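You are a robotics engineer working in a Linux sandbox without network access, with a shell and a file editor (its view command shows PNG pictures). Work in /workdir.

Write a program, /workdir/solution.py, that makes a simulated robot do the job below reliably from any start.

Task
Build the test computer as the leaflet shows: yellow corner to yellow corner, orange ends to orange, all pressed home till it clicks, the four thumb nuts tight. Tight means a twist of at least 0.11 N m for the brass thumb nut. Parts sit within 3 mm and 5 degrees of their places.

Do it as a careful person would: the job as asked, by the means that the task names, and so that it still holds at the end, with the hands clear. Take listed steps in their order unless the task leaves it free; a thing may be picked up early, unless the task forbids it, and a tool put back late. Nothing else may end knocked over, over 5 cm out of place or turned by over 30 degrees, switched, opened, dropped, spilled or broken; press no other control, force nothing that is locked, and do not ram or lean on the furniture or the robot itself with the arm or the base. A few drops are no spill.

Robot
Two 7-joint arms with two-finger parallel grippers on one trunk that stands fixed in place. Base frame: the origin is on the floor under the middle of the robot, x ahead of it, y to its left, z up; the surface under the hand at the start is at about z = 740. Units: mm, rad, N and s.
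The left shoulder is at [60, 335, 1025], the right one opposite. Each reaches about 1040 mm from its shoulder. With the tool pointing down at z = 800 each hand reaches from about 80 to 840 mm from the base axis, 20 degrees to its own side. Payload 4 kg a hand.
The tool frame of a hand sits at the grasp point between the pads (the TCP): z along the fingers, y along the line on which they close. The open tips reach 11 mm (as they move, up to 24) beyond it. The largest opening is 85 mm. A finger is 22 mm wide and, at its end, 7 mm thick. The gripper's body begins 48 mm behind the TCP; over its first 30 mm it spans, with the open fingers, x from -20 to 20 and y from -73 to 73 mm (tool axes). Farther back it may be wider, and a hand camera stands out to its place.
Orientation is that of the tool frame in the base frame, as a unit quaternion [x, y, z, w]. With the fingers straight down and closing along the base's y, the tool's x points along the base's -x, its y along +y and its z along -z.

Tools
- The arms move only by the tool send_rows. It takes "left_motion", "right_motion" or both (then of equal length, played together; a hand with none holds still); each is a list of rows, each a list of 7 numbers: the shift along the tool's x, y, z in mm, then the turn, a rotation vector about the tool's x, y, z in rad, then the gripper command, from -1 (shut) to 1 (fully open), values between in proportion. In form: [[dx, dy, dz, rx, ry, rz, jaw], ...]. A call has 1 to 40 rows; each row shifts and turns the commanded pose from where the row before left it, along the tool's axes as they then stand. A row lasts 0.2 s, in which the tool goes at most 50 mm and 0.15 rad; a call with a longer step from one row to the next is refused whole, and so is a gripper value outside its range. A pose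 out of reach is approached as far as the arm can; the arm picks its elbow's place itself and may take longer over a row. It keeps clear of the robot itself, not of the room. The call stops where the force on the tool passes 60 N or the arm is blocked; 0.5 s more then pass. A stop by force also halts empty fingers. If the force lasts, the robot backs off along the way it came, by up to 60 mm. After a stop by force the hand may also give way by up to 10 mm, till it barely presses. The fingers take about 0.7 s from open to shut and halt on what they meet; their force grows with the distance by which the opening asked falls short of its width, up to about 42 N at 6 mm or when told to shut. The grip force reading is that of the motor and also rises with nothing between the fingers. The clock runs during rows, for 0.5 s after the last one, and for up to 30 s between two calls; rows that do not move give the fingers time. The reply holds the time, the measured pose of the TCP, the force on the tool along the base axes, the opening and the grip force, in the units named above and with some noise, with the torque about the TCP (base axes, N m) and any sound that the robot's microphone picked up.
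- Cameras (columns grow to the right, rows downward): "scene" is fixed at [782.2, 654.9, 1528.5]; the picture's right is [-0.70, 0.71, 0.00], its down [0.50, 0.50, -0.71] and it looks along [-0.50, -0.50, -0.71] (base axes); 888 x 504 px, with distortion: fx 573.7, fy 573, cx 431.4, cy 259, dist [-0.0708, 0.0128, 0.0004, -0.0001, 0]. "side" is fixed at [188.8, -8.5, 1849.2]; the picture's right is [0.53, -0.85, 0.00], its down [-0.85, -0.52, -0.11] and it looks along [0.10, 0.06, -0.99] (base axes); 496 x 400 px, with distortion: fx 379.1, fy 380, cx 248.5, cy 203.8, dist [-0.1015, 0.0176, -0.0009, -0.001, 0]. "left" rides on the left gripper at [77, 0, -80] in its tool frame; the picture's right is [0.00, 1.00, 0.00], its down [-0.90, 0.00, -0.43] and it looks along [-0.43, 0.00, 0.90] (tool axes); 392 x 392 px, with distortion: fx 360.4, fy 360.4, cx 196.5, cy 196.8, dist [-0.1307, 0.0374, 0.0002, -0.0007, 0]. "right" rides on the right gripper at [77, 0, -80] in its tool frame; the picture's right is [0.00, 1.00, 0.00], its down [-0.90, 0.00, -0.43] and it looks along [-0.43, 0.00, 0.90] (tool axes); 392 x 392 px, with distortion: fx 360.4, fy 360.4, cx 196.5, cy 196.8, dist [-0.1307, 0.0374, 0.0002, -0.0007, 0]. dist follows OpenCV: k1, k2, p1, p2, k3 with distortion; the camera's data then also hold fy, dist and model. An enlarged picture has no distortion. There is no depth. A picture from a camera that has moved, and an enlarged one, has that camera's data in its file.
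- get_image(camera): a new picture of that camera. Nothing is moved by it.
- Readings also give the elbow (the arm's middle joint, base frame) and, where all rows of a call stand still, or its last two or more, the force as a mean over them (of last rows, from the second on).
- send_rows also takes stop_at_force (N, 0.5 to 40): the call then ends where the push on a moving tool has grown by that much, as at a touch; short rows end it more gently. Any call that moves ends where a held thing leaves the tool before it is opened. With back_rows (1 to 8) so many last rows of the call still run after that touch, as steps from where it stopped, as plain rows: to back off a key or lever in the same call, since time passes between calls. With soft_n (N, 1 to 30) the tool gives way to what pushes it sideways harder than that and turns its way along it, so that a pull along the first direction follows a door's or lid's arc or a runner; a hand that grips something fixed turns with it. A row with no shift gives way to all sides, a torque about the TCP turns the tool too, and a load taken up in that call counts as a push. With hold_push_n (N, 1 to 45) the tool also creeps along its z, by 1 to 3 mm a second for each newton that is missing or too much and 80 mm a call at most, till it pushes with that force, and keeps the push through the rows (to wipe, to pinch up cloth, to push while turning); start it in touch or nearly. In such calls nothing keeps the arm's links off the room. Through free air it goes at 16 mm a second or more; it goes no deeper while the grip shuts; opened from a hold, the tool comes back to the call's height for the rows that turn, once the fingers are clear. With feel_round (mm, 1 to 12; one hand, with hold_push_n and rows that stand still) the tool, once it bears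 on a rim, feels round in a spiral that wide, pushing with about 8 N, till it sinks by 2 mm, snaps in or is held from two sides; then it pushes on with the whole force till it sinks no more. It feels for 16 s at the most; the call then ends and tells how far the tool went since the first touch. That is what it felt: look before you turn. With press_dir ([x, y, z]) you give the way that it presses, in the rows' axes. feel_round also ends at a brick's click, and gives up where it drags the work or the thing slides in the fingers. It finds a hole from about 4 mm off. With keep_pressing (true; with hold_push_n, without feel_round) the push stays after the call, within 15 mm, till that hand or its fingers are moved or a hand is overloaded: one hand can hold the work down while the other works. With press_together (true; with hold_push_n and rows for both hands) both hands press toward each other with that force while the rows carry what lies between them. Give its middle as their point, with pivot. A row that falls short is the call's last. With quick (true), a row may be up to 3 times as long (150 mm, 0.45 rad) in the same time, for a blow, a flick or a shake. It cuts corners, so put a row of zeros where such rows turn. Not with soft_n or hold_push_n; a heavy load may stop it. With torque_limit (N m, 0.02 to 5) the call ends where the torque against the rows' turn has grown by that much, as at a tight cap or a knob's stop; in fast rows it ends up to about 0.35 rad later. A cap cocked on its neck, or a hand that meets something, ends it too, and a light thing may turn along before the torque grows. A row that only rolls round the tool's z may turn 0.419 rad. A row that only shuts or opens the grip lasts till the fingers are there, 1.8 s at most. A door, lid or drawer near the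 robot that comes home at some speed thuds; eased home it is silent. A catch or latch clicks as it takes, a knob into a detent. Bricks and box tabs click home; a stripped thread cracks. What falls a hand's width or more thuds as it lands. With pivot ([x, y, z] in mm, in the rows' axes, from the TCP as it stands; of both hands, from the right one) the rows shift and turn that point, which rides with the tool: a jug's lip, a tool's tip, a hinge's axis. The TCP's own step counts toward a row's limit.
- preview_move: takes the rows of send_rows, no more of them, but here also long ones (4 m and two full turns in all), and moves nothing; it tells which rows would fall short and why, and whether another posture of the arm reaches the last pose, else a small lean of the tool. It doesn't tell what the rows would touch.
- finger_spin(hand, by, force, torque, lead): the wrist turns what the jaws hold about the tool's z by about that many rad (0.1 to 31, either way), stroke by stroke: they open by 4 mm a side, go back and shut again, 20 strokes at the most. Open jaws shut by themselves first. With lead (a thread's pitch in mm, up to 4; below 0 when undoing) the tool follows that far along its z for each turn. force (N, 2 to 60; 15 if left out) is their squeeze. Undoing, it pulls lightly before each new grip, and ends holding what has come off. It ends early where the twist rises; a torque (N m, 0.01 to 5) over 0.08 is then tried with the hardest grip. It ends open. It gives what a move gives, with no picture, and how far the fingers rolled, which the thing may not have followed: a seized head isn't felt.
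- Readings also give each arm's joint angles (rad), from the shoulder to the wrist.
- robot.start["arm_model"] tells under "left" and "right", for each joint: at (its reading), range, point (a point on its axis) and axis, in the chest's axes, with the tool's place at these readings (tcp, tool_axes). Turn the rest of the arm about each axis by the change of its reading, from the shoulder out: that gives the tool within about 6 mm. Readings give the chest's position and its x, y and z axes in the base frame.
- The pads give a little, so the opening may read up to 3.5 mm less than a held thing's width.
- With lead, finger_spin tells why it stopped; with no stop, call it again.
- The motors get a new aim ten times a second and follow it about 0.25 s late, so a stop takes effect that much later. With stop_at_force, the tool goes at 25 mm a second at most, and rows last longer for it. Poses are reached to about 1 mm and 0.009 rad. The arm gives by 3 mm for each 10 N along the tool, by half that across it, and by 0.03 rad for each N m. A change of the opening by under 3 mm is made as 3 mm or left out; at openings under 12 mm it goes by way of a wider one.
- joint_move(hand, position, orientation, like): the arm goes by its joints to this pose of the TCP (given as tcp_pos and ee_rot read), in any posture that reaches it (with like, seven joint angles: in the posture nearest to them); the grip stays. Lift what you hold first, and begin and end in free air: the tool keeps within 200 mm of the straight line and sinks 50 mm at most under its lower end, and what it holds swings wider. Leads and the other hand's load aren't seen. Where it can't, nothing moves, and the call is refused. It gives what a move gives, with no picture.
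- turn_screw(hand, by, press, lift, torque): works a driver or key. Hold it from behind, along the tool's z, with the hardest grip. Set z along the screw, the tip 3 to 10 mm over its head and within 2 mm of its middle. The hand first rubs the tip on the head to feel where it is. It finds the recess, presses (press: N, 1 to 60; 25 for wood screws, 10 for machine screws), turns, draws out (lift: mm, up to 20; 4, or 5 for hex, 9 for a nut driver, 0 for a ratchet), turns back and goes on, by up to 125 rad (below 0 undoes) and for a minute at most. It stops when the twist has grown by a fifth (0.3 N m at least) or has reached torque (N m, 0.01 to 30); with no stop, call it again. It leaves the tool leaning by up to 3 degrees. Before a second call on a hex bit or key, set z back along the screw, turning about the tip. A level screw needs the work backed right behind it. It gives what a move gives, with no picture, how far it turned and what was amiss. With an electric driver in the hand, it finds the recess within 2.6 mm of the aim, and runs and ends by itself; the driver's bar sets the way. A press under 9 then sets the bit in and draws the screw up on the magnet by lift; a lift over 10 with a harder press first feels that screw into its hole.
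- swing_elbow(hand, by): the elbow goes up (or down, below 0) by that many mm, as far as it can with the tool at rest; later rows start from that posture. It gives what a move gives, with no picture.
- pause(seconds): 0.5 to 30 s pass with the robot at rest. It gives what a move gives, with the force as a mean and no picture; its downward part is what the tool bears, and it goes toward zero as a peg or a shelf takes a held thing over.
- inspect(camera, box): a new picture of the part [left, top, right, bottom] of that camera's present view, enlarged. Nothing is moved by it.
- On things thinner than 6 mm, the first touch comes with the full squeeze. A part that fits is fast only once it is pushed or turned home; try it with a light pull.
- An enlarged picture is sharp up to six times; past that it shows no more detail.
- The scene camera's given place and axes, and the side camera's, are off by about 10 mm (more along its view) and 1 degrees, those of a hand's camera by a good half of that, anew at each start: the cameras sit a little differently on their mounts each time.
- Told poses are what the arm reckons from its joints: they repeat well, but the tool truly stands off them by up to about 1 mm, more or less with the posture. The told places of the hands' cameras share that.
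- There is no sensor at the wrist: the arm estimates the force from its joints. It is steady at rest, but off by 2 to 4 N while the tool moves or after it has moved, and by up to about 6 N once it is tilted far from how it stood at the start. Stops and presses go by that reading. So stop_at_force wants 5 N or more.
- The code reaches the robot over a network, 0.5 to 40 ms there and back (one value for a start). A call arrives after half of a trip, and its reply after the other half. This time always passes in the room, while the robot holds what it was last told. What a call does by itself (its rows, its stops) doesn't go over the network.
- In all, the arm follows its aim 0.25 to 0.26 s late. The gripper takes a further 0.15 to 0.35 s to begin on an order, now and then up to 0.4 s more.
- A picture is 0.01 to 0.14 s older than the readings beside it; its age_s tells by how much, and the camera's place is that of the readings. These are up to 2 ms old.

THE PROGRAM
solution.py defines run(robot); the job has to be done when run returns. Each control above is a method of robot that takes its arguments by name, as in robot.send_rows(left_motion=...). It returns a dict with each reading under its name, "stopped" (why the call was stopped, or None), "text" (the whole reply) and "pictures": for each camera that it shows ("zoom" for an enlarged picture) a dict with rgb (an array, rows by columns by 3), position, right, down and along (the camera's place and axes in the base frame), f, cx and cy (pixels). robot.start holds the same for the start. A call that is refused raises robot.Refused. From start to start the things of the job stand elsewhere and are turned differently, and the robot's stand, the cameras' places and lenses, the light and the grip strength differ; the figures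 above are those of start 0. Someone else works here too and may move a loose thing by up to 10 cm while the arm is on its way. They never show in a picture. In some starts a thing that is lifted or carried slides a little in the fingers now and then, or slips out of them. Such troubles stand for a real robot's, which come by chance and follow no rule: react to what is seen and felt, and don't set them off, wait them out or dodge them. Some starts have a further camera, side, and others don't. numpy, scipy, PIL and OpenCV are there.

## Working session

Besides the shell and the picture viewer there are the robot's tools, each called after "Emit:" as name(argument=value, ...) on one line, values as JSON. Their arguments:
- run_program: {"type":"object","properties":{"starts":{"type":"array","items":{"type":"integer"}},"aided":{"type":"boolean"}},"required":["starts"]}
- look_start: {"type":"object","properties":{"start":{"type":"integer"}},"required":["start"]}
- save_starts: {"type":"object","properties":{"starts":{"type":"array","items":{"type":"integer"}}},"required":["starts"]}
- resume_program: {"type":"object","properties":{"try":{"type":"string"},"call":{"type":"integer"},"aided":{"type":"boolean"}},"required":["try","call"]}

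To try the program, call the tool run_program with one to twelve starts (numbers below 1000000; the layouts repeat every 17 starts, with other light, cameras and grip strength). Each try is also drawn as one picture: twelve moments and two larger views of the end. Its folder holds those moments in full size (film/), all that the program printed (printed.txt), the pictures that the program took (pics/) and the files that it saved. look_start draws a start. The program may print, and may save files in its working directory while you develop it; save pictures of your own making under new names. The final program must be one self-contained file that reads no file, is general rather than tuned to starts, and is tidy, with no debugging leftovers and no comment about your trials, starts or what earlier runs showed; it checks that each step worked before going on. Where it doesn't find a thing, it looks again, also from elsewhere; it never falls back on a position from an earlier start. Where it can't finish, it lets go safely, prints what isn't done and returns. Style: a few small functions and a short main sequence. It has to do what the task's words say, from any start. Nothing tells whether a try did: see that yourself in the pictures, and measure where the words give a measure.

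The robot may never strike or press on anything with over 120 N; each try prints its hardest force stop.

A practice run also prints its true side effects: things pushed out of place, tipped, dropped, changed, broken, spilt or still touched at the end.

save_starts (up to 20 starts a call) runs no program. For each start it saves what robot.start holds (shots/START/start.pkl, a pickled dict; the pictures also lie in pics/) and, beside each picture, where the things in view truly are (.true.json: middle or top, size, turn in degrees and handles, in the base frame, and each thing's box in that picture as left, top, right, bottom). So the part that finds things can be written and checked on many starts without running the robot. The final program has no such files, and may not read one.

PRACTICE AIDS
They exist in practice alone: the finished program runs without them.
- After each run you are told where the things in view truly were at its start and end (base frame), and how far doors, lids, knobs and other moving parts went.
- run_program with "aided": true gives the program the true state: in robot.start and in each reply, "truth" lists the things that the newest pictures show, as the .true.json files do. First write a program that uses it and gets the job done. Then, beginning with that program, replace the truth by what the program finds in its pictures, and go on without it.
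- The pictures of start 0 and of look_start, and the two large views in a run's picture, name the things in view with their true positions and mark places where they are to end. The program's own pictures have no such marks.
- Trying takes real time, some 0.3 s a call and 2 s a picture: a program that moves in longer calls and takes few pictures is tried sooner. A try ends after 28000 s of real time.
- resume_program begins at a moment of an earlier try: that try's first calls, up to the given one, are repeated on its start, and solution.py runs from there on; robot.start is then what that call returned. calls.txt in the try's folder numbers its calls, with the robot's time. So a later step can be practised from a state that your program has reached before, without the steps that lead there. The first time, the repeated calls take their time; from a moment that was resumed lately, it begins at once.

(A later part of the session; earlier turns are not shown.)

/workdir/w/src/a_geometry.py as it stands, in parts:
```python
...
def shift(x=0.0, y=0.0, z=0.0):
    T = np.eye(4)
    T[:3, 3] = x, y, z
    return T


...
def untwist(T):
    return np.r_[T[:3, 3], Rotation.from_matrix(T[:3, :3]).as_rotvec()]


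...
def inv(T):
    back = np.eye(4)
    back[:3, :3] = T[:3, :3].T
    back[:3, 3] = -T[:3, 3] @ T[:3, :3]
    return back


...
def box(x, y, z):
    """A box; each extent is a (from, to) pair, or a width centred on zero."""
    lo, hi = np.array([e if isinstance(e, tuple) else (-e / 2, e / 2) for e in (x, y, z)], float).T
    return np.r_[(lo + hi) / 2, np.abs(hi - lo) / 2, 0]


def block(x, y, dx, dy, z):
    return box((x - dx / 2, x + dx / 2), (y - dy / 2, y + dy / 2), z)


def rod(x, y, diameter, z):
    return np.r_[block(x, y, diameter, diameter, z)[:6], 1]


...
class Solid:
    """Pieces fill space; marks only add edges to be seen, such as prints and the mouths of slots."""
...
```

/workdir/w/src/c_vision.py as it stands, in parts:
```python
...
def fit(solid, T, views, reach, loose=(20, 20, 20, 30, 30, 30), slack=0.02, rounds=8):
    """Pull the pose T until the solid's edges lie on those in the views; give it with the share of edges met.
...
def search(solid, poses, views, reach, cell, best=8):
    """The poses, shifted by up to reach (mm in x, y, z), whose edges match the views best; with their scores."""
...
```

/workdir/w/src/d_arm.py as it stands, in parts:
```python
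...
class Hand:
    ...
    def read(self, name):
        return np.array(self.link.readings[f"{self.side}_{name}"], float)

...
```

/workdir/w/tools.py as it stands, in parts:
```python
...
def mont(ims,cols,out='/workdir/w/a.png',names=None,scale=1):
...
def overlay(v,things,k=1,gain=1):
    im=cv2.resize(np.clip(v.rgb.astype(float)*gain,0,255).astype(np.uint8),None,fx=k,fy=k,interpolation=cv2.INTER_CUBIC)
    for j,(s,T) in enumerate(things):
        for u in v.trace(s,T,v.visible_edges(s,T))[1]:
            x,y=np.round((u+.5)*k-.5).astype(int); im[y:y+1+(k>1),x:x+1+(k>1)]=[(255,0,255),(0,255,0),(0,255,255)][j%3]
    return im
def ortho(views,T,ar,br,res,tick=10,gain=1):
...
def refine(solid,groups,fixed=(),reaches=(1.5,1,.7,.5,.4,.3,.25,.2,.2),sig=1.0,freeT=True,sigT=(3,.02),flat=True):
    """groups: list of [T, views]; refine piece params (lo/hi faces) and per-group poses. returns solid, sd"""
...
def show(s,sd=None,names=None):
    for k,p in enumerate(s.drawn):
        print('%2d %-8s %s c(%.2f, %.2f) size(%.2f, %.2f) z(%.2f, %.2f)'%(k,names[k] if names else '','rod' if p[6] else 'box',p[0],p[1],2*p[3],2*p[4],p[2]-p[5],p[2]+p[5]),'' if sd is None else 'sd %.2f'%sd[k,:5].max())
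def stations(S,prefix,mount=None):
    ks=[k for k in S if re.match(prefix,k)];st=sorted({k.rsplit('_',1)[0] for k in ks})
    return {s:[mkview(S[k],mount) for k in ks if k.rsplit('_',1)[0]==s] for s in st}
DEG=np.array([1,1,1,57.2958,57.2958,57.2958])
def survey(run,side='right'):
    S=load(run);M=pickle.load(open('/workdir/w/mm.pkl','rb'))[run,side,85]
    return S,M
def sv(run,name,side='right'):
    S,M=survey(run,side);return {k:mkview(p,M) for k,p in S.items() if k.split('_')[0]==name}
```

View /workdir/w/a.png

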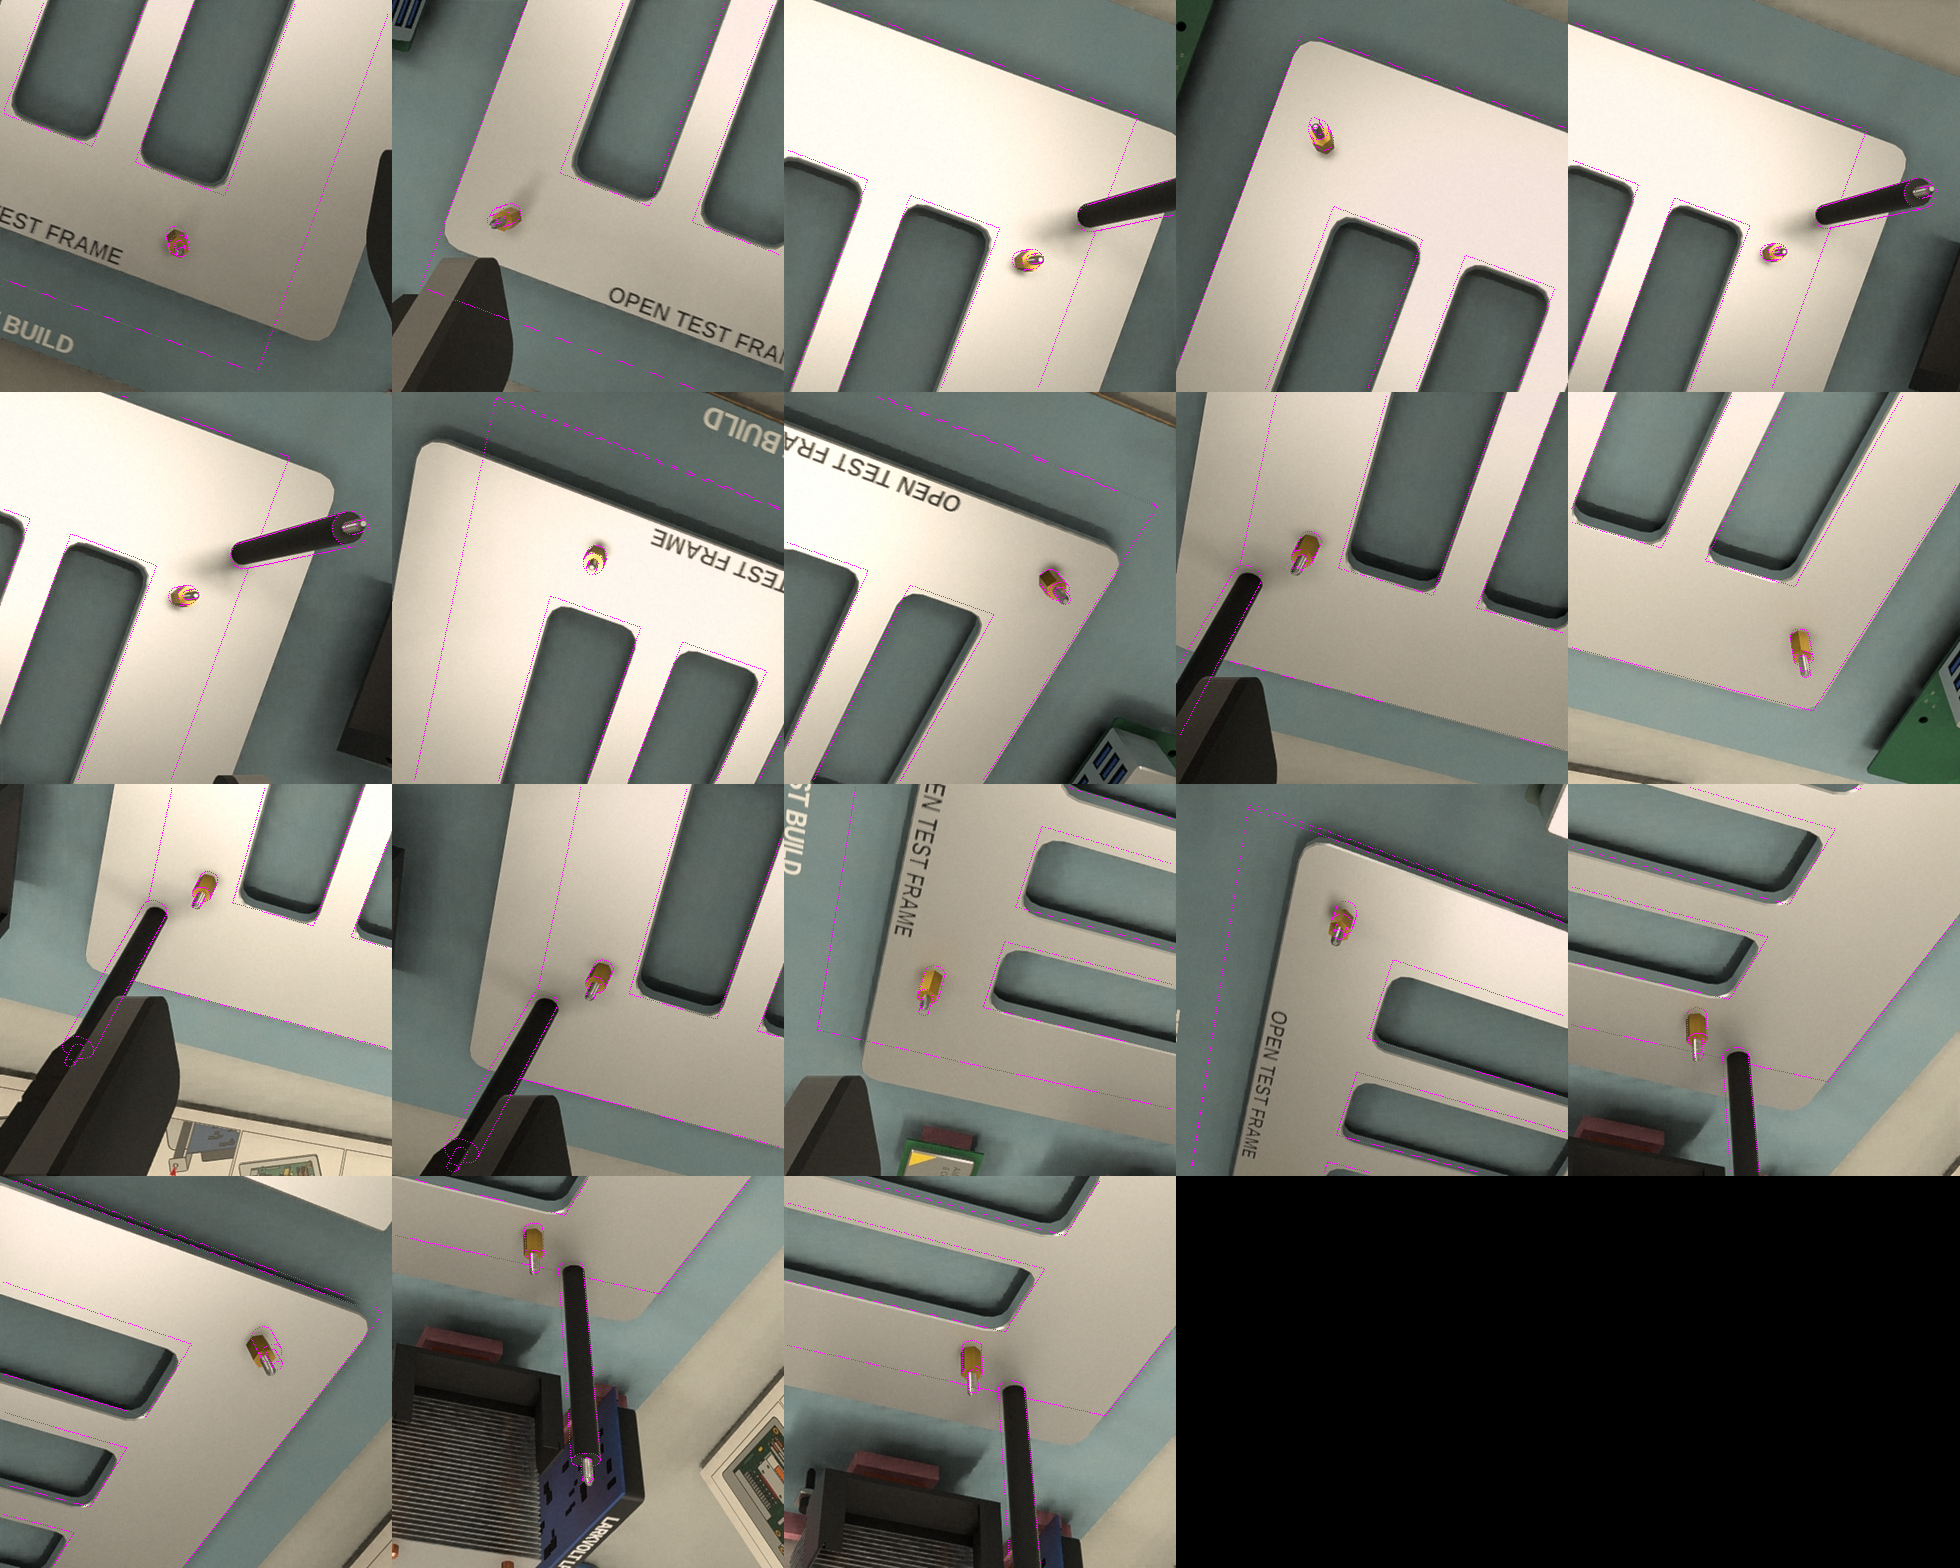

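```bash
cd /workdir; cat > w/t6.py <<'E'
exec(open('/workdir/w/tools.py').read())
P=dict(plate=box((-108,128),(-148,122),(-6,0)),s1=rod(52,-97,8,(0,12)),s2=rod(88,97,8,(0,12)),s3=rod(-86,97,8,(0,12)),s4=rod(-86,-69,8,(0,12)),
 t1=rod(52,-97,3.6,(12,21)),t2=rod(88,97,3.6,(12,21)),t3=rod(-86,97,3.6,(12,21)),t4=rod(-86,-69,3.6,(12,21)),post=rod(80,-120,10,(0,93)),pt=rod(80,-120,3.6,(93,102)))
K=dict(w1=block(0,-62,120,40,(0,0)),w2=block(0,0,120,40,(0,0)),w3=block(0,62,120,40,(0,0)))
s=Solid(list(P.values()),list(K.values()),0.7)
G=[]
for run in('009_start16','009_start33','009_start50'):
  for side in('left','right'):
    S,M=survey(run,side);st=stations(S,'pl'+side[0].upper(),M)
    vs=sum(st.values(),[])
    T=shift(399,-82,763)
    c=search(s,[shift(z=d)@T for d in range(-4,5)],vs,(4,4,0),0.7,2)
    T,sc=max((fit(s,c[0],vs,1.2,(5,5,5,1,1,1),rounds=12) for c in c),key=lambda r:r[1]);print(len(st),untwist(T)*DEG,sc)
    G+=[[T,v] for v in st.values()]
s,sd=refine(s,G,fixed=[(12,0,1,2),(11,0,2),(13,0,2)],sig=2,reaches=(3,2,2,1.5,1,1,.7,.7,.5,.5,.4,.3),sigT=(.3,.002))
show(s,sd,list(P)+list(K));print(np.mean([untwist(g[0])*DEG for g in G],0))
mont([cv2.resize(overlay(v,[(s,g[0])],2),(600,600),interpolation=cv2.INTER_AREA) for g in G[-7:-3] for v in (g[1][0],g[1][3],g[1][4])],3)
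E
python3 w/t6.py
```

```text
3 [398.12 -81.31 763.21   0.29   0.05   0.06] 0.3993509343085268
4 [398.49 -81.39 763.79   0.04  -0.27   0.15] 0.41946460083387765
3 [398.69 -82.33 763.86  -0.05  -0.2    0.05] 0.43022193298035233
4 [398.45 -81.66 763.94   0.01  -0.16   0.04] 0.4170242594891112
3 [398.4  -82.06 763.34  -0.07  -0.03  -0.06] 0.4215067617641064
4 [398.08 -81.68 763.36  -0.48   0.12  -0.12] 0.4260995342528009
 0 plate    box c(9.88, -12.67) size(235.22, 269.15) z(-8.39, 0.90) sd 0.14
 1 s1       rod c(51.99, -96.78) size(8.86, 8.86) z(1.52, 12.92) sd 0.15
 2 s2       rod c(87.75, 96.60) size(8.04, 8.04) z(-0.00, 13.19) sd 1.42
 3 s3       rod c(-86.19, 95.47) size(8.34, 8.34) z(0.00, 12.99) sd 1.42
 4 s4       rod c(-86.20, -68.82) size(8.14, 8.14) z(0.92, 12.96) sd 0.16
 5 t1       rod c(51.96, -96.81) size(3.89, 3.89) z(12.00, 22.88) sd 1.42
 6 t2       rod c(88.14, 97.28) size(3.27, 3.27) z(12.00, 20.23) sd 1.42
 7 t3       rod c(-85.72, 96.60) size(3.79, 3.79) z(12.00, 20.93) sd 1.42
 8 t4       rod c(-86.17, -68.72) size(3.72, 3.72) z(12.00, 18.78) sd 1.42
 9 post     rod c(81.02, -116.81) size(10.65, 10.65) z(0.00, 93.65) sd 1.42
10 pt       rod c(79.14, -119.82) size(3.02, 3.02) z(93.00, 101.97) sd 1.42
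11 w1       box c(0.00, -62.00) size(120.00, 40.00) z(0.00, 0.00) sd 2.00
12 w2       box c(0.00, 0.00) size(120.00, 40.00) z(0.00, 0.00) sd 2.00
13 w3       box c(0.00, 62.00) size(120.00, 40.00) z(0.00, 0.00) sd 2.00
[398.31 -82.28 763.69   0.03  -0.03   0.03]
```

View /workdir/w/a.png

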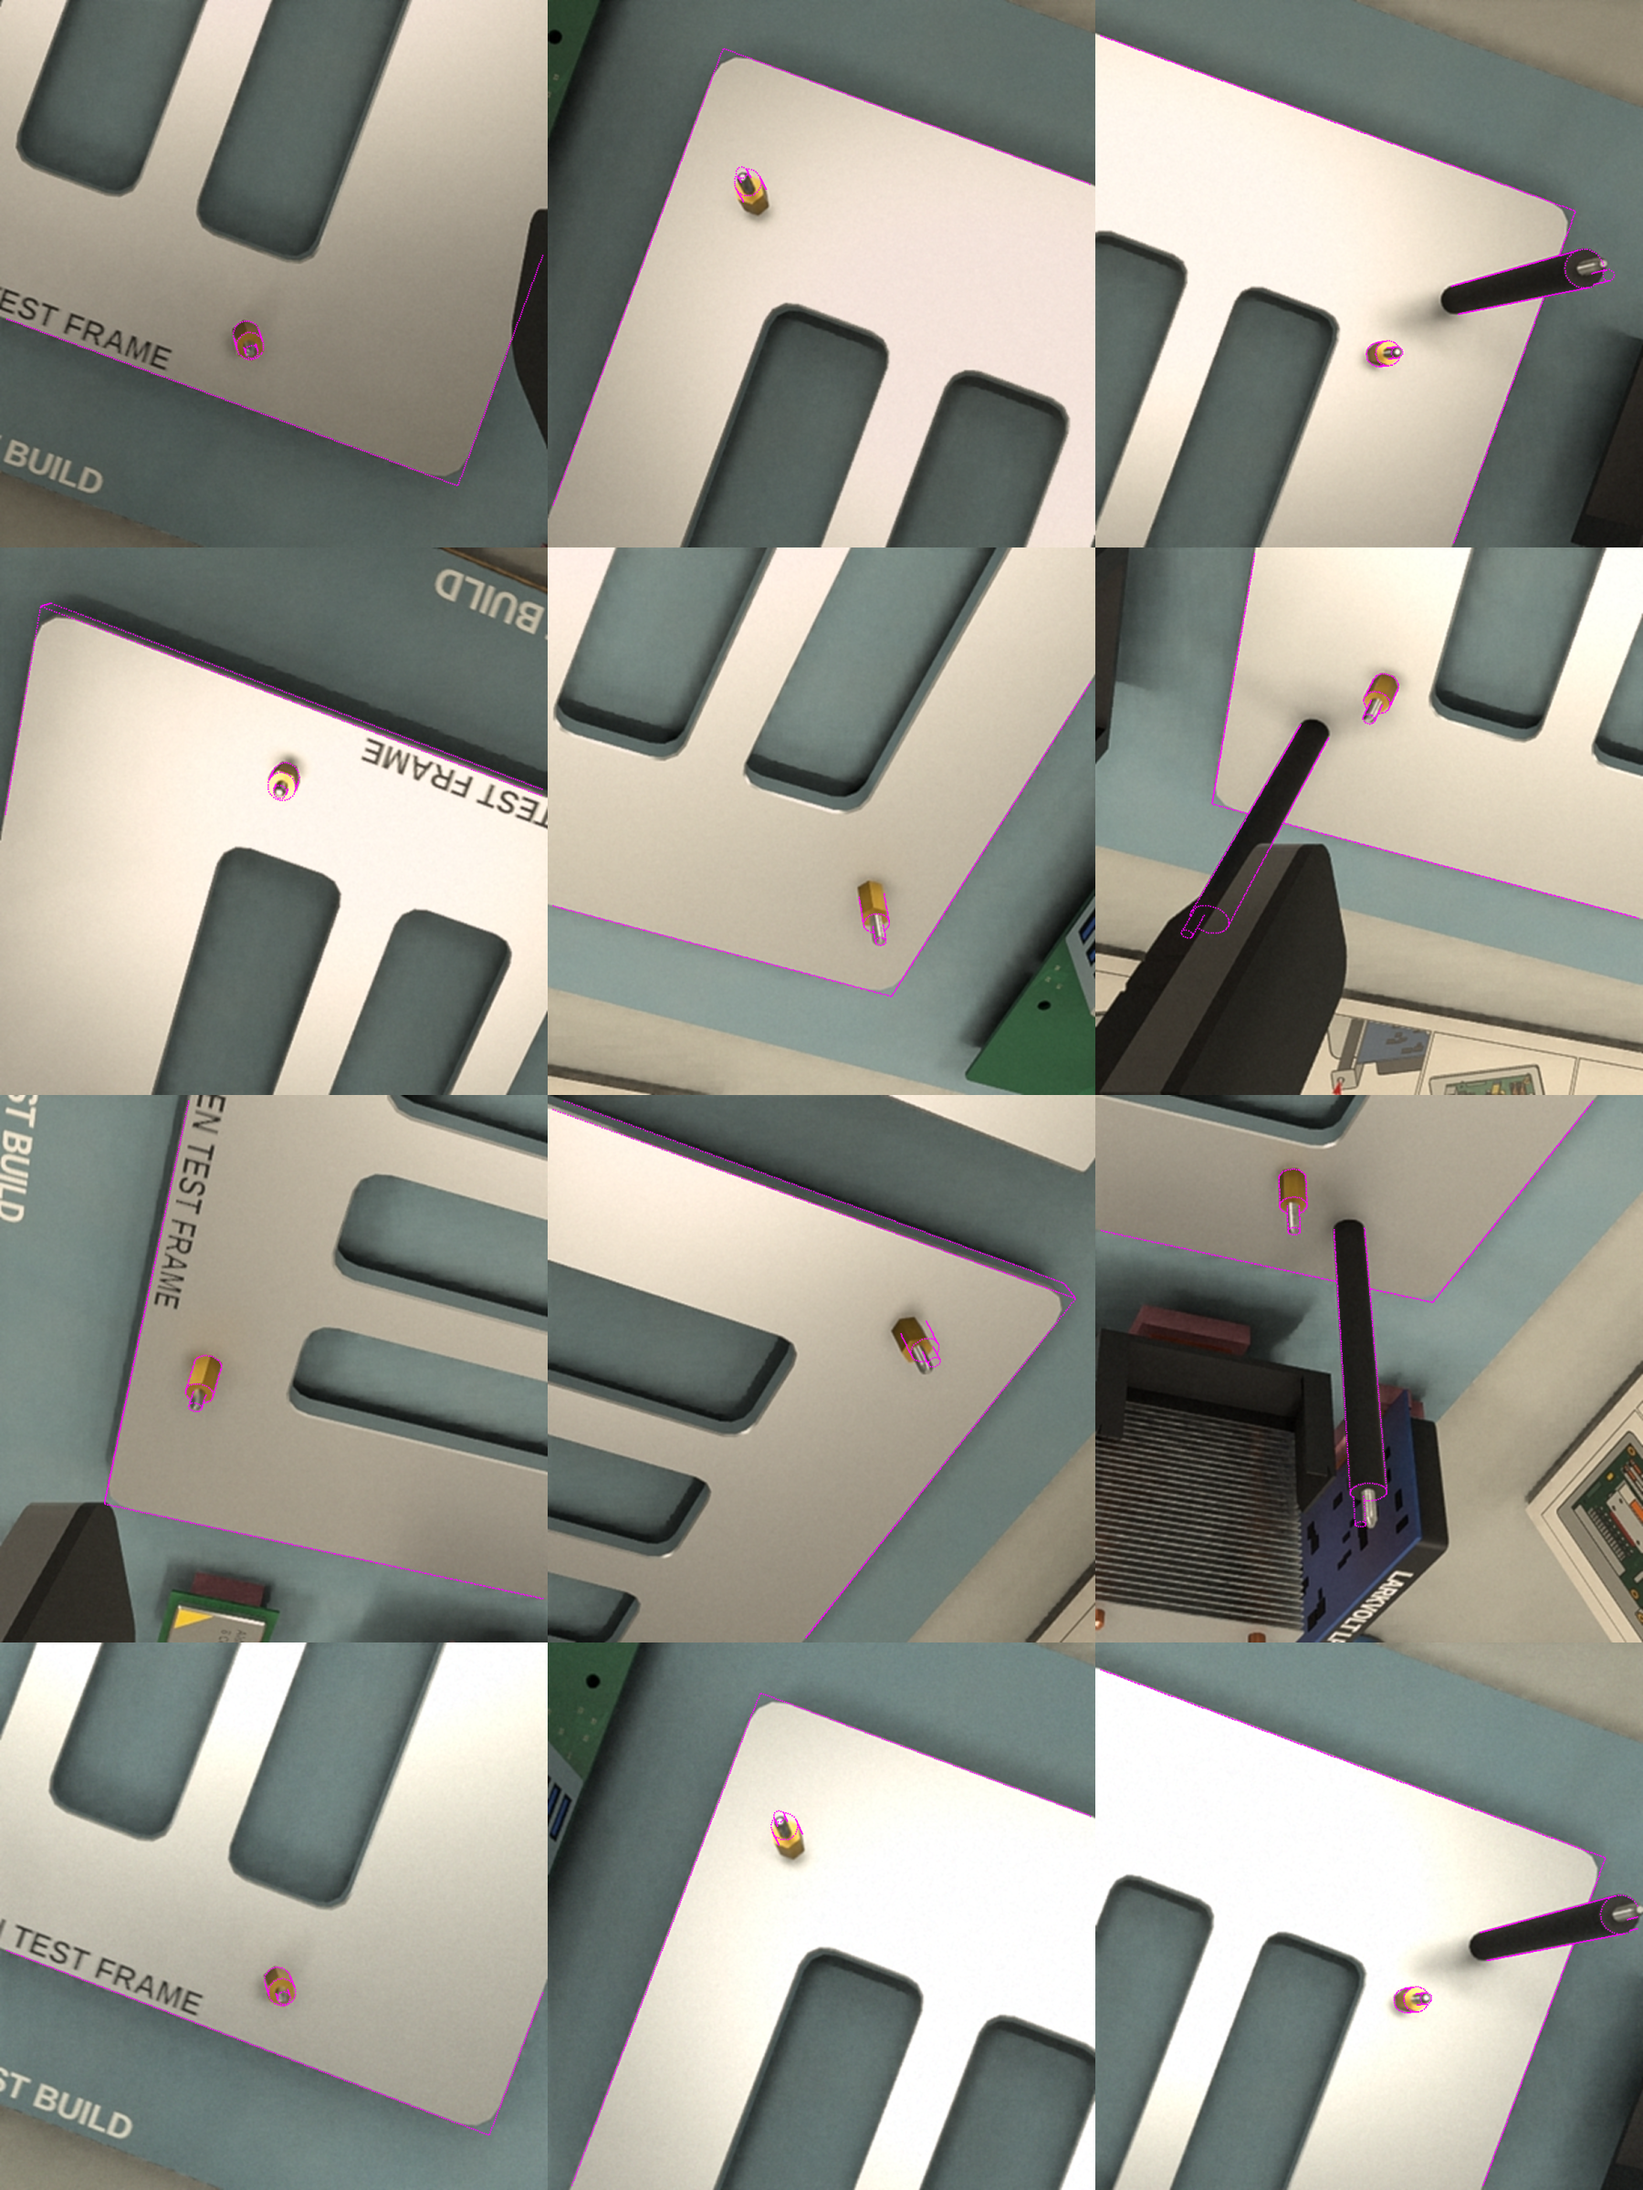

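```bash
cd /workdir; cat > w/t6.py <<'E'
exec(open('/workdir/w/tools.py').read())
P=dict(plate=box((-108,128),(-147.5,122),(-8,0)),s1=rod(52,-97,8.4,(0,12)),s2=rod(88,97,8.4,(0,12)),s3=rod(-88,97,8.4,(0,12)),s4=rod(-86,-69,8.4,(0,12)),
 t1=rod(52,-97,3.8,(12,21)),t2=rod(88,97,3.8,(12,21)),t3=rod(-88,97,3.8,(12,21)),t4=rod(-86,-69,3.8,(12,21)),post=rod(81,-117,10.6,(0,93)),pt=rod(81,-117,3.8,(93,102)))
K=dict(w1=block(0,-62,121,41,(0,0)),w2=block(0,0,121,41,(0,0)),w3=block(0,62,121,41,(0,0)))
s=Solid(list(P.values()),list(K.values()),0.7)
G=[]
for run in('009_start16','009_start33','009_start50'):
  for side in('left','right'):
    S,M=survey(run,side);st=stations(S,'pl'+side[0].upper(),M)
    vs=sum(st.values(),[])
    T,sc=fit(s,shift(398.2,-82.2,764.5),vs,1.2,(5,5,5,1,1,1),rounds=12)
    G+=[[T,v] for v in st.values()]
s,sd=refine(s,G,fixed=[(0,2,5),(12,0,1,2),(11,0,2),(13,0,2)],sig=2,reaches=(1.5,1,1,.7,.7,.5,.5,.4,.3),sigT=(.3,.002))
show(s,sd,list(P)+list(K));print(np.mean([untwist(g[0])*DEG for g in G],0))
P=dict(pcb=box(190,210,(-1.6,0)),io=box((-92.7,21.7),(-104.5,-81),(0,32.4)),vrm=box((-77,8),(-76,-60),(0,20)),sock=block(-22,-5,50,50,(0,3)),
 b1=rod(-62,-5,11,(0,8)),b2=rod(18,-5,11,(0,8)),usb=block(-84,20,9.5,17.1,(0,13)),tpm=block(47,-25,8.7,17.1,(0,6.6)),wifi=block(40,-62,6.4,25,(0,6)),
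 h1=rod(47,1,8.6,(0,4)),h2=rod(47,29,8.6,(0,4)),chip=block(47,15,18,16,(0,4)),pcie=block(72,-14.5,7.8,89.2,(0,11)),beep=block(83,66,7.7,15.1,(0,6.6)),
 d0=block(-7,54,144,6.7,(0,7)),d1=block(-7,63.5,144,6.7,(0,7)),d2=block(-7,73,144,6.7,(0,7)),d3=block(-7,82.5,144,6.7,(0,7)),pw=block(-16,97,52,10,(0,12.5)))
K=dict(gold=block(-22,-5,36.2,36.2,(3.1,3.1)),blk=block(-22,-5,16,12,(3.1,3.1)),o1=rod(52,-97,4.6,(0,0)),o2=rod(-88,97,4.6,(0,0)),o3=rod(88,97,4.6,(0,0)),o4=rod(-86,-69,4.6,(0,0)))
s=Solid(list(P.values()),list(K.values()),0.8);G=[]
for run in('009_start16','009_start33','009_start50'):
  for side in('left','right'):
    S,M=survey(run,side)
    for v in stations(S,'mb'+side[0].upper(),M).values():
        T,sc=fit(s,shift(458,185,767),v,1.5,(5,5,5,1,1,1),rounds=12);G.append([T,v])
s,sd=refine(s,G,fixed=[0,(3,2,5),(19,2),(20,2),(21,2),(22,2),(23,2),(24,2)],sig=2,reaches=(1.5,1,.7,.7,.5,.5,.4,.3,.25))
show(s,sd,list(P)+list(K));print(np.mean([untwist(g[0])*DEG for g in G],0))
pickle.dump((s.drawn,len(s.pieces),[g[0] for g in G]),open('w/board2.pkl','wb'))
def o(z,x,y,r,tick=5):
    ims=np.array([ortho(v,T@shift(z=z),(x-r,x+r),(y-r,y+r),r/170,tick,1.3).astype(float)[:340,:340] for T,v in G]);ims[(ims.sum(-1)==0)]=np.nan
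    return np.nan_to_num(np.nanmedian(ims,0)).astype(np.uint8)
L=[(13,-84,20,14),(6.6,47,-25,14),(6,40,-62,14),(6.6,83,66,14),(8,18,-5,14),(4,47,1,14),(11,72,-50,14),(11,72,22,14),(7,-72,70,14),(7,58,70,14),(6,-38,-21,14),(6,-22,-5,30),(3,-22,-5,30),(0,-85,-68,14),(7,-14,70,14)]
mont([o(*a) for a in L],5)
E
python3 w/t6.py 2>&1 | grep -v -i warn
```

```text
 0 plate    box c(9.99, -11.99) size(235.39, 269.36) z(-8.00, 0.00) sd 0.03
 1 s1       rod c(52.11, -96.18) size(8.87, 8.87) z(0.68, 12.09) sd 0.06
 2 s2       rod c(87.78, 97.18) size(8.03, 8.03) z(-0.00, 12.55) sd 0.15
 3 s3       rod c(-87.97, 97.76) size(8.58, 8.58) z(-0.11, 12.63) sd 0.21
 4 s4       rod c(-86.13, -68.24) size(8.15, 8.15) z(0.11, 12.15) sd 0.10
 5 t1       rod c(52.09, -96.23) size(3.87, 3.87) z(12.31, 22.02) sd 0.07
 6 t2       rod c(88.19, 97.84) size(3.32, 3.32) z(12.00, 19.56) sd 1.42
 7 t3       rod c(-87.85, 97.82) size(4.02, 4.02) z(13.33, 19.77) sd 0.26
 8 t4       rod c(-86.06, -68.10) size(3.69, 3.69) z(12.00, 20.38) sd 1.43
 9 post     rod c(81.15, -116.24) size(10.66, 10.66) z(0.17, 92.95) sd 0.04
10 pt       rod c(81.30, -116.24) size(3.67, 3.67) z(92.95, 101.12) sd 0.09
11 w1       box c(-0.00, -60.11) size(121.03, 41.06) z(0.00, 0.00) sd 0.02
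12 w2       box c(0.00, -0.00) size(121.11, 41.05) z(-0.00, -0.00) sd 0.02
13 w3       box c(-0.00, 61.44) size(121.15, 38.45) z(0.00, 0.00) sd 0.03
[398.25 -82.86 764.39  -0.01  -0.02   0.01]
 0 pcb      box c(0.00, -0.00) size(190.00, 210.00) z(-1.60, -0.00) sd 0.00
 1 io       box c(-35.45, -92.55) size(114.56, 23.37) z(-0.35, 32.50) sd 0.05
 2 vrm      box c(-34.22, -68.08) size(84.53, 16.10) z(0.10, 20.33) sd 0.03
 3 sock     box c(-22.00, -5.04) size(50.14, 50.06) z(0.00, 3.00) sd 0.01
 4 b1       rod c(-61.99, -5.05) size(11.08, 11.08) z(0.13, 8.05) sd 0.03
 5 b2       rod c(18.02, -5.04) size(11.10, 11.10) z(0.13, 8.04) sd 0.03
 6 usb      box c(-84.00, 19.97) size(9.57, 17.06) z(0.14, 9.64) sd 0.03
 7 tpm      box c(47.02, -25.03) size(8.75, 17.05) z(0.15, 6.67) sd 0.03
 8 wifi     box c(40.02, -62.05) size(6.40, 25.03) z(0.08, 5.91) sd 0.04
 9 h1       rod c(47.03, 0.98) size(8.53, 8.53) z(0.18, 4.02) sd 0.04
10 h2       rod c(47.02, 28.97) size(8.54, 8.54) z(0.19, 4.04) sd 0.05
11 chip     box c(47.04, 14.99) size(18.10, 16.07) z(0.09, 3.98) sd 0.03
12 pcie     box c(72.04, -14.51) size(7.82, 89.20) z(0.29, 10.99) sd 0.02
13 beep     box c(83.06, 65.98) size(7.73, 15.12) z(0.15, 6.60) sd 0.03
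14 d0       box c(-7.01, 53.98) size(143.98, 6.58) z(0.16, 6.95) sd 0.03
15 d1       box c(-7.04, 63.47) size(144.17, 6.75) z(0.70, 7.06) sd 0.03
16 d2       box c(-7.01, 72.94) size(143.97, 6.59) z(0.12, 7.00) sd 0.05
17 d3       box c(-7.03, 82.48) size(144.17, 6.73) z(0.43, 7.04) sd 0.04
18 pw       box c(-15.97, 96.98) size(52.22, 10.21) z(0.25, 12.46) sd 0.03
19 gold     box c(-21.98, -5.04) size(36.20, 36.20) z(3.10, 3.10) sd 0.01
20 blk      box c(-21.98, -5.04) size(15.93, 11.91) z(3.10, 3.10) sd 0.02
21 o1       rod c(52.04, -96.05) size(4.50, 4.50) z(-0.00, -0.00) sd 0.04
22 o2       rod c(-88.16, 97.16) size(3.29, 3.29) z(0.00, 0.00) sd 0.40
23 o3       rod c(86.07, 96.03) size(4.58, 4.58) z(0.00, 0.00) sd 0.05
24 o4       rod c(-86.04, -68.15) size(4.66, 4.66) z(0.00, 0.00) sd 0.07
[457.97 185.03 766.55  -0.03  -0.03   0.02]
```

View /workdir/w/a.png

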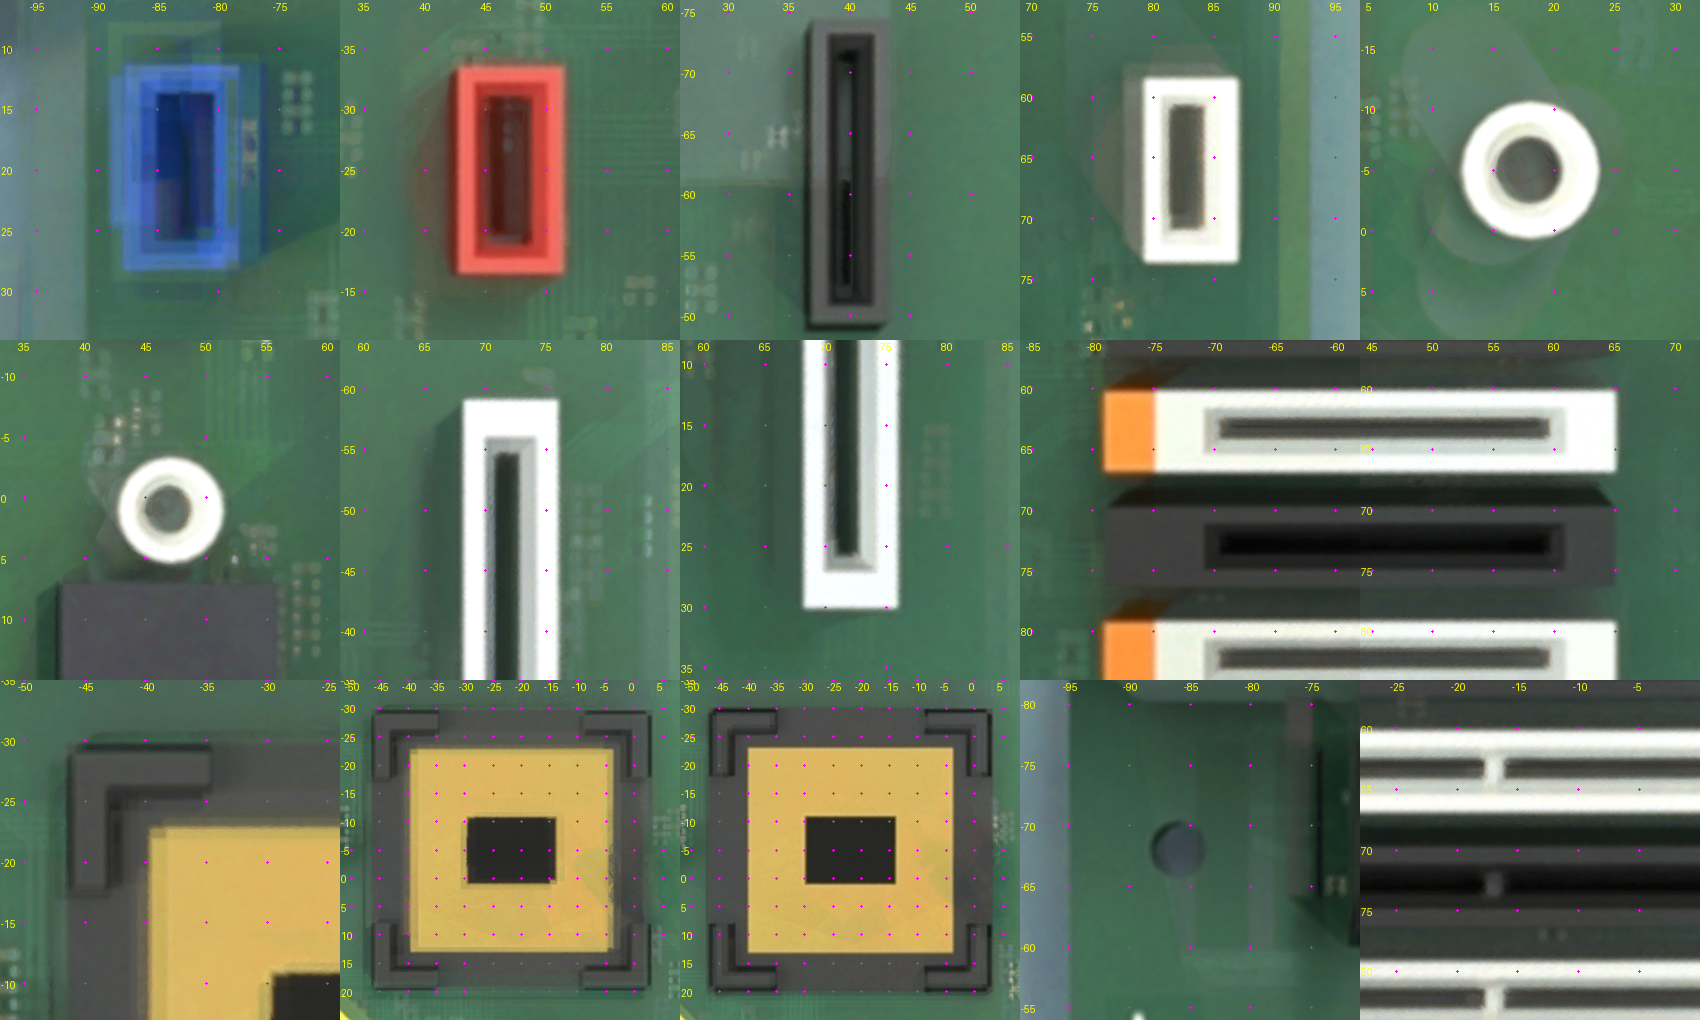

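```bash
cd /workdir; cat > w/t6.py <<'E'
exec(open('/workdir/w/tools.py').read())
H=[(52,-96),(86,96),(-86,96),(-86,-68)]
P=dict(plate=box((-108,128),(-147,123),(-8,0)),**{f's{i}':rod(*h,8.4,(0,12)) for i,h in enumerate(H)},**{f't{i}':rod(*h,3.8,(12,21)) for i,h in enumerate(H)},post=rod(81,-116,10.6,(0,93)),pt=rod(81,-116,3.8,(93,102)))
K=dict(w1=block(0,-60,121,41,(0,0)),w2=block(0,0,121,41,(0,0)),w3=block(0,60,121,41,(0,0)))
s=Solid(list(P.values()),list(K.values()),0.7)
G=[]
for run in('009_start16','009_start33','009_start50'):
  for side in('left','right'):
    S,M=survey(run,side);st=stations(S,'pl'+side[0].upper(),M)
    vs=sum(st.values(),[])
    T,sc=fit(s,shift(398.2,-82.8,764.5),vs,1.2,(5,5,5,1,1,1),rounds=12);print(sc)
    G+=[[T,v] for v in st.values()]
s,sd=refine(s,G,fixed=[(0,2,5),(12,0,1,2),(11,0,2),(13,0,2)],sig=2,reaches=(1,.7,.7,.5,.5,.4,.3),sigT=(.3,.002))
show(s,sd,list(P)+list(K));print(np.mean([untwist(g[0])*DEG for g in G],0))
def o(z,x,y,r,tick=2):
    ims=np.array([ortho(v,T@shift(z=z),(x-r,x+r),(y-r,y+r),r/120,tick,1.).astype(float)[:240,:240] for T,v in G]);ims[(ims.sum(-1)==0)]=np.nan
    return np.nan_to_num(np.nanmedian(ims,0)).astype(np.uint8)
mont([o(z,*h,7) for z in(12,21.5) for h in H]+[o(z,81,-116,7) for z in(93,101,102,103)],4)
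E
python3 w/t6.py 2>&1 | grep -v -i warn
```

```text
0.6203482524746081
0.6811090988033722
0.6635630318353886
0.6484927538365831
0.6668935307116871
0.6397374598441289
 0 plate    box c(9.98, -11.99) size(235.23, 269.16) z(-8.00, 0.00) sd 0.03
 1 s0       rod c(52.04, -96.10) size(8.87, 8.87) z(0.74, 11.93) sd 0.06
 2 s1       rod c(85.91, 96.02) size(8.16, 8.16) z(0.25, 12.36) sd 0.08
 3 s2       rod c(-86.10, 96.03) size(8.33, 8.33) z(0.53, 12.31) sd 0.09
 4 s3       rod c(-86.09, -68.16) size(8.19, 8.19) z(0.23, 12.22) sd 0.10
 5 t0       rod c(52.05, -96.15) size(3.85, 3.85) z(12.36, 21.78) sd 0.08
 6 t1       rod c(86.01, 96.05) size(3.82, 3.82) z(12.43, 21.82) sd 0.11
 7 t2       rod c(-86.14, 96.02) size(3.81, 3.81) z(12.67, 22.10) sd 0.13
 8 t3       rod c(-86.02, -68.03) size(3.69, 3.69) z(12.00, 20.13) sd 1.42
 9 post     rod c(81.07, -116.14) size(10.65, 10.65) z(0.23, 92.91) sd 0.04
10 pt       rod c(81.22, -116.13) size(3.68, 3.68) z(92.93, 101.09) sd 0.08
11 w1       box c(-0.00, -60.05) size(120.94, 41.00) z(0.00, 0.00) sd 0.02
12 w2       box c(0.00, -0.00) size(121.04, 41.00) z(-0.00, -0.00) sd 0.02
13 w3       box c(-0.00, 60.05) size(121.07, 41.06) z(0.00, 0.00) sd 0.02
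[398.2  -82.86 764.6    0.    -0.03   0.02]
```

View /workdir/w/a.png

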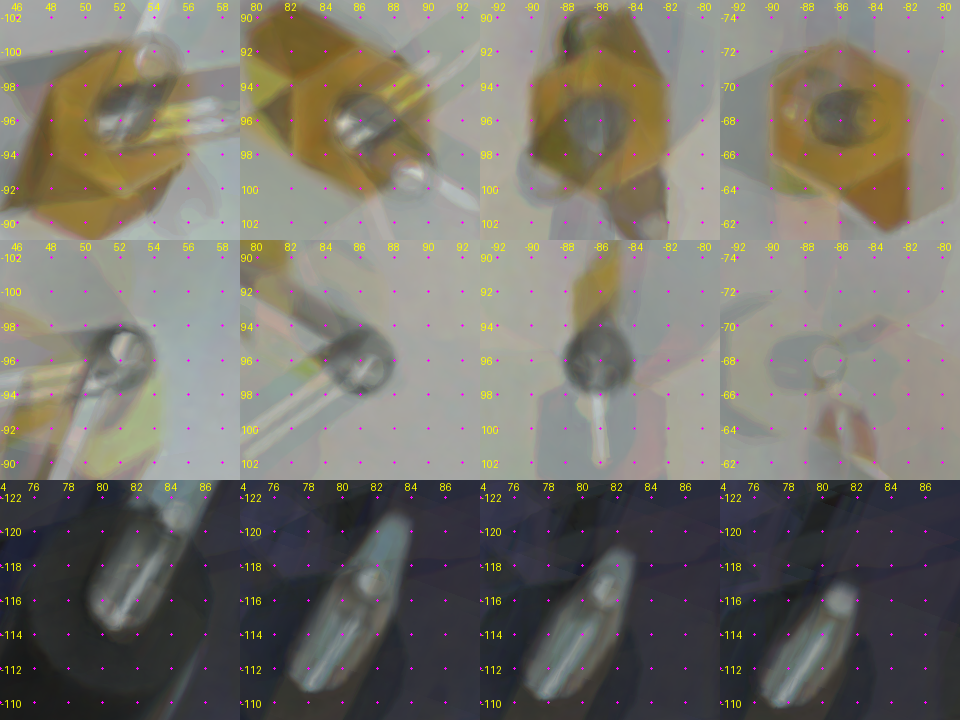

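```bash
cd /workdir
cat > w/t7.py <<'E'
exec(open('/workdir/w/tools.py').read())
OFF={'009_start0':0,'009_start13':-100}
def model(name,P,K,at,runs=('009_start0','009_start13'),fixed=(),sig=1.5,reaches=(2,1.5,1,1,.7,.7,.5,.4,.3),sp=.4,gain=1.3,n=6):
    s=Solid(list(P.values()),list(K.values()),sp);G=[]
    for run in runs:
        for nm in name.split(): 
            G+=[[shift(0,OFF[run],0)@at,[v]] for v in sv(run,nm).values()]
    s,sd=refine(s,G,fixed=fixed,sig=sig,reaches=reaches,sigT=(.05,.0003))
    print(name,np.mean([untwist(inv(at)@g[0])*DEG for g in G[:5]],0));show(s,sd,list(P)+list(K))
    return [overlay(g[1][0],[(s,g[0])],1,gain) for g in G[:n]]
if __name__=='__main__':
  ims=[]
  ims+=model('processor',dict(sub=box(40,40,(764.8,766.2)),lid=box(32,32,(766.2,769.6)),ped=box(26,26,(751,764.8))),{},shift(340,-90,0))
  ims+=model('socketframe',dict(fr=box(57,57,(761,767.8)),ped=box(48,48,(751,761))),dict(w=box(33,33,(767.8,767.8))),shift(336,-172,0),fixed=[(0,2,5),(2,2)])
  ims+=model('securitymodule',dict(b=box(6,16,(761.5,783)),h=box(18,26,(751,761))),{},shift(270,-145,0))
  ims+=model('bootstick',dict(b=box(8,17,(764,802)),h=box(19,26,(751,763))),{},shift(270,-255,0))
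  ims+=model('chipsetheatsink',dict(b=box(26,36,(760,774)),h=box(16,16,(751,760))),{},shift(336,-255,0),runs=('009_start13',))
  mont(ims,6,scale=.85)
E
python3 w/t7.py
```

```text
processor [-0.02 -0.01 -0.01  0.02 -0.02 -0.  ]
 0 sub      box c(-0.23, 0.02) size(40.13, 40.00) z(765.96, 765.96) sd 0.08
 1 lid      box c(-0.24, -0.50) size(31.68, 32.77) z(767.57, 769.68) sd 0.08
 2 ped      box c(-0.46, -0.42) size(26.02, 25.30) z(750.87, 764.12) sd 0.10
socketframe [-0.02 -0.03  0.02  0.03 -0.02 -0.  ]
 0 fr       box c(-0.24, -0.02) size(56.79, 56.84) z(761.00, 767.80) sd 0.07
 1 ped      box c(0.28, -0.22) size(48.01, 47.31) z(751.83, 761.00) sd 1.06
 2 w        box c(-0.13, -0.06) size(34.61, 34.85) z(767.80, 767.80) sd 0.07
securitymodule [-0.02 -0.02  0.01  0.04 -0.02  0.  ]
 0 b        box c(-0.15, -0.06) size(5.64, 15.39) z(761.69, 782.65) sd 0.08
 1 h        box c(-0.13, -0.08) size(19.04, 27.44) z(751.22, 760.97) sd 0.08
bootstick [-0.02 -0.03  0.03  0.04 -0.02 -0.  ]
 0 b        box c(-0.14, 0.01) size(7.54, 16.38) z(763.87, 801.70) sd 0.08
 1 h        box c(-0.17, -0.00) size(19.95, 27.46) z(751.18, 763.92) sd 0.08
chipsetheatsink [   0. -100.    0.   -0.    0.   -0.]
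 0 b        box c(0.07, 0.34) size(26.07, 36.10) z(759.61, 773.58) sd 0.11
 1 h        box c(0.05, -0.23) size(15.90, 15.53) z(751.71, 760.00) sd 1.33
```

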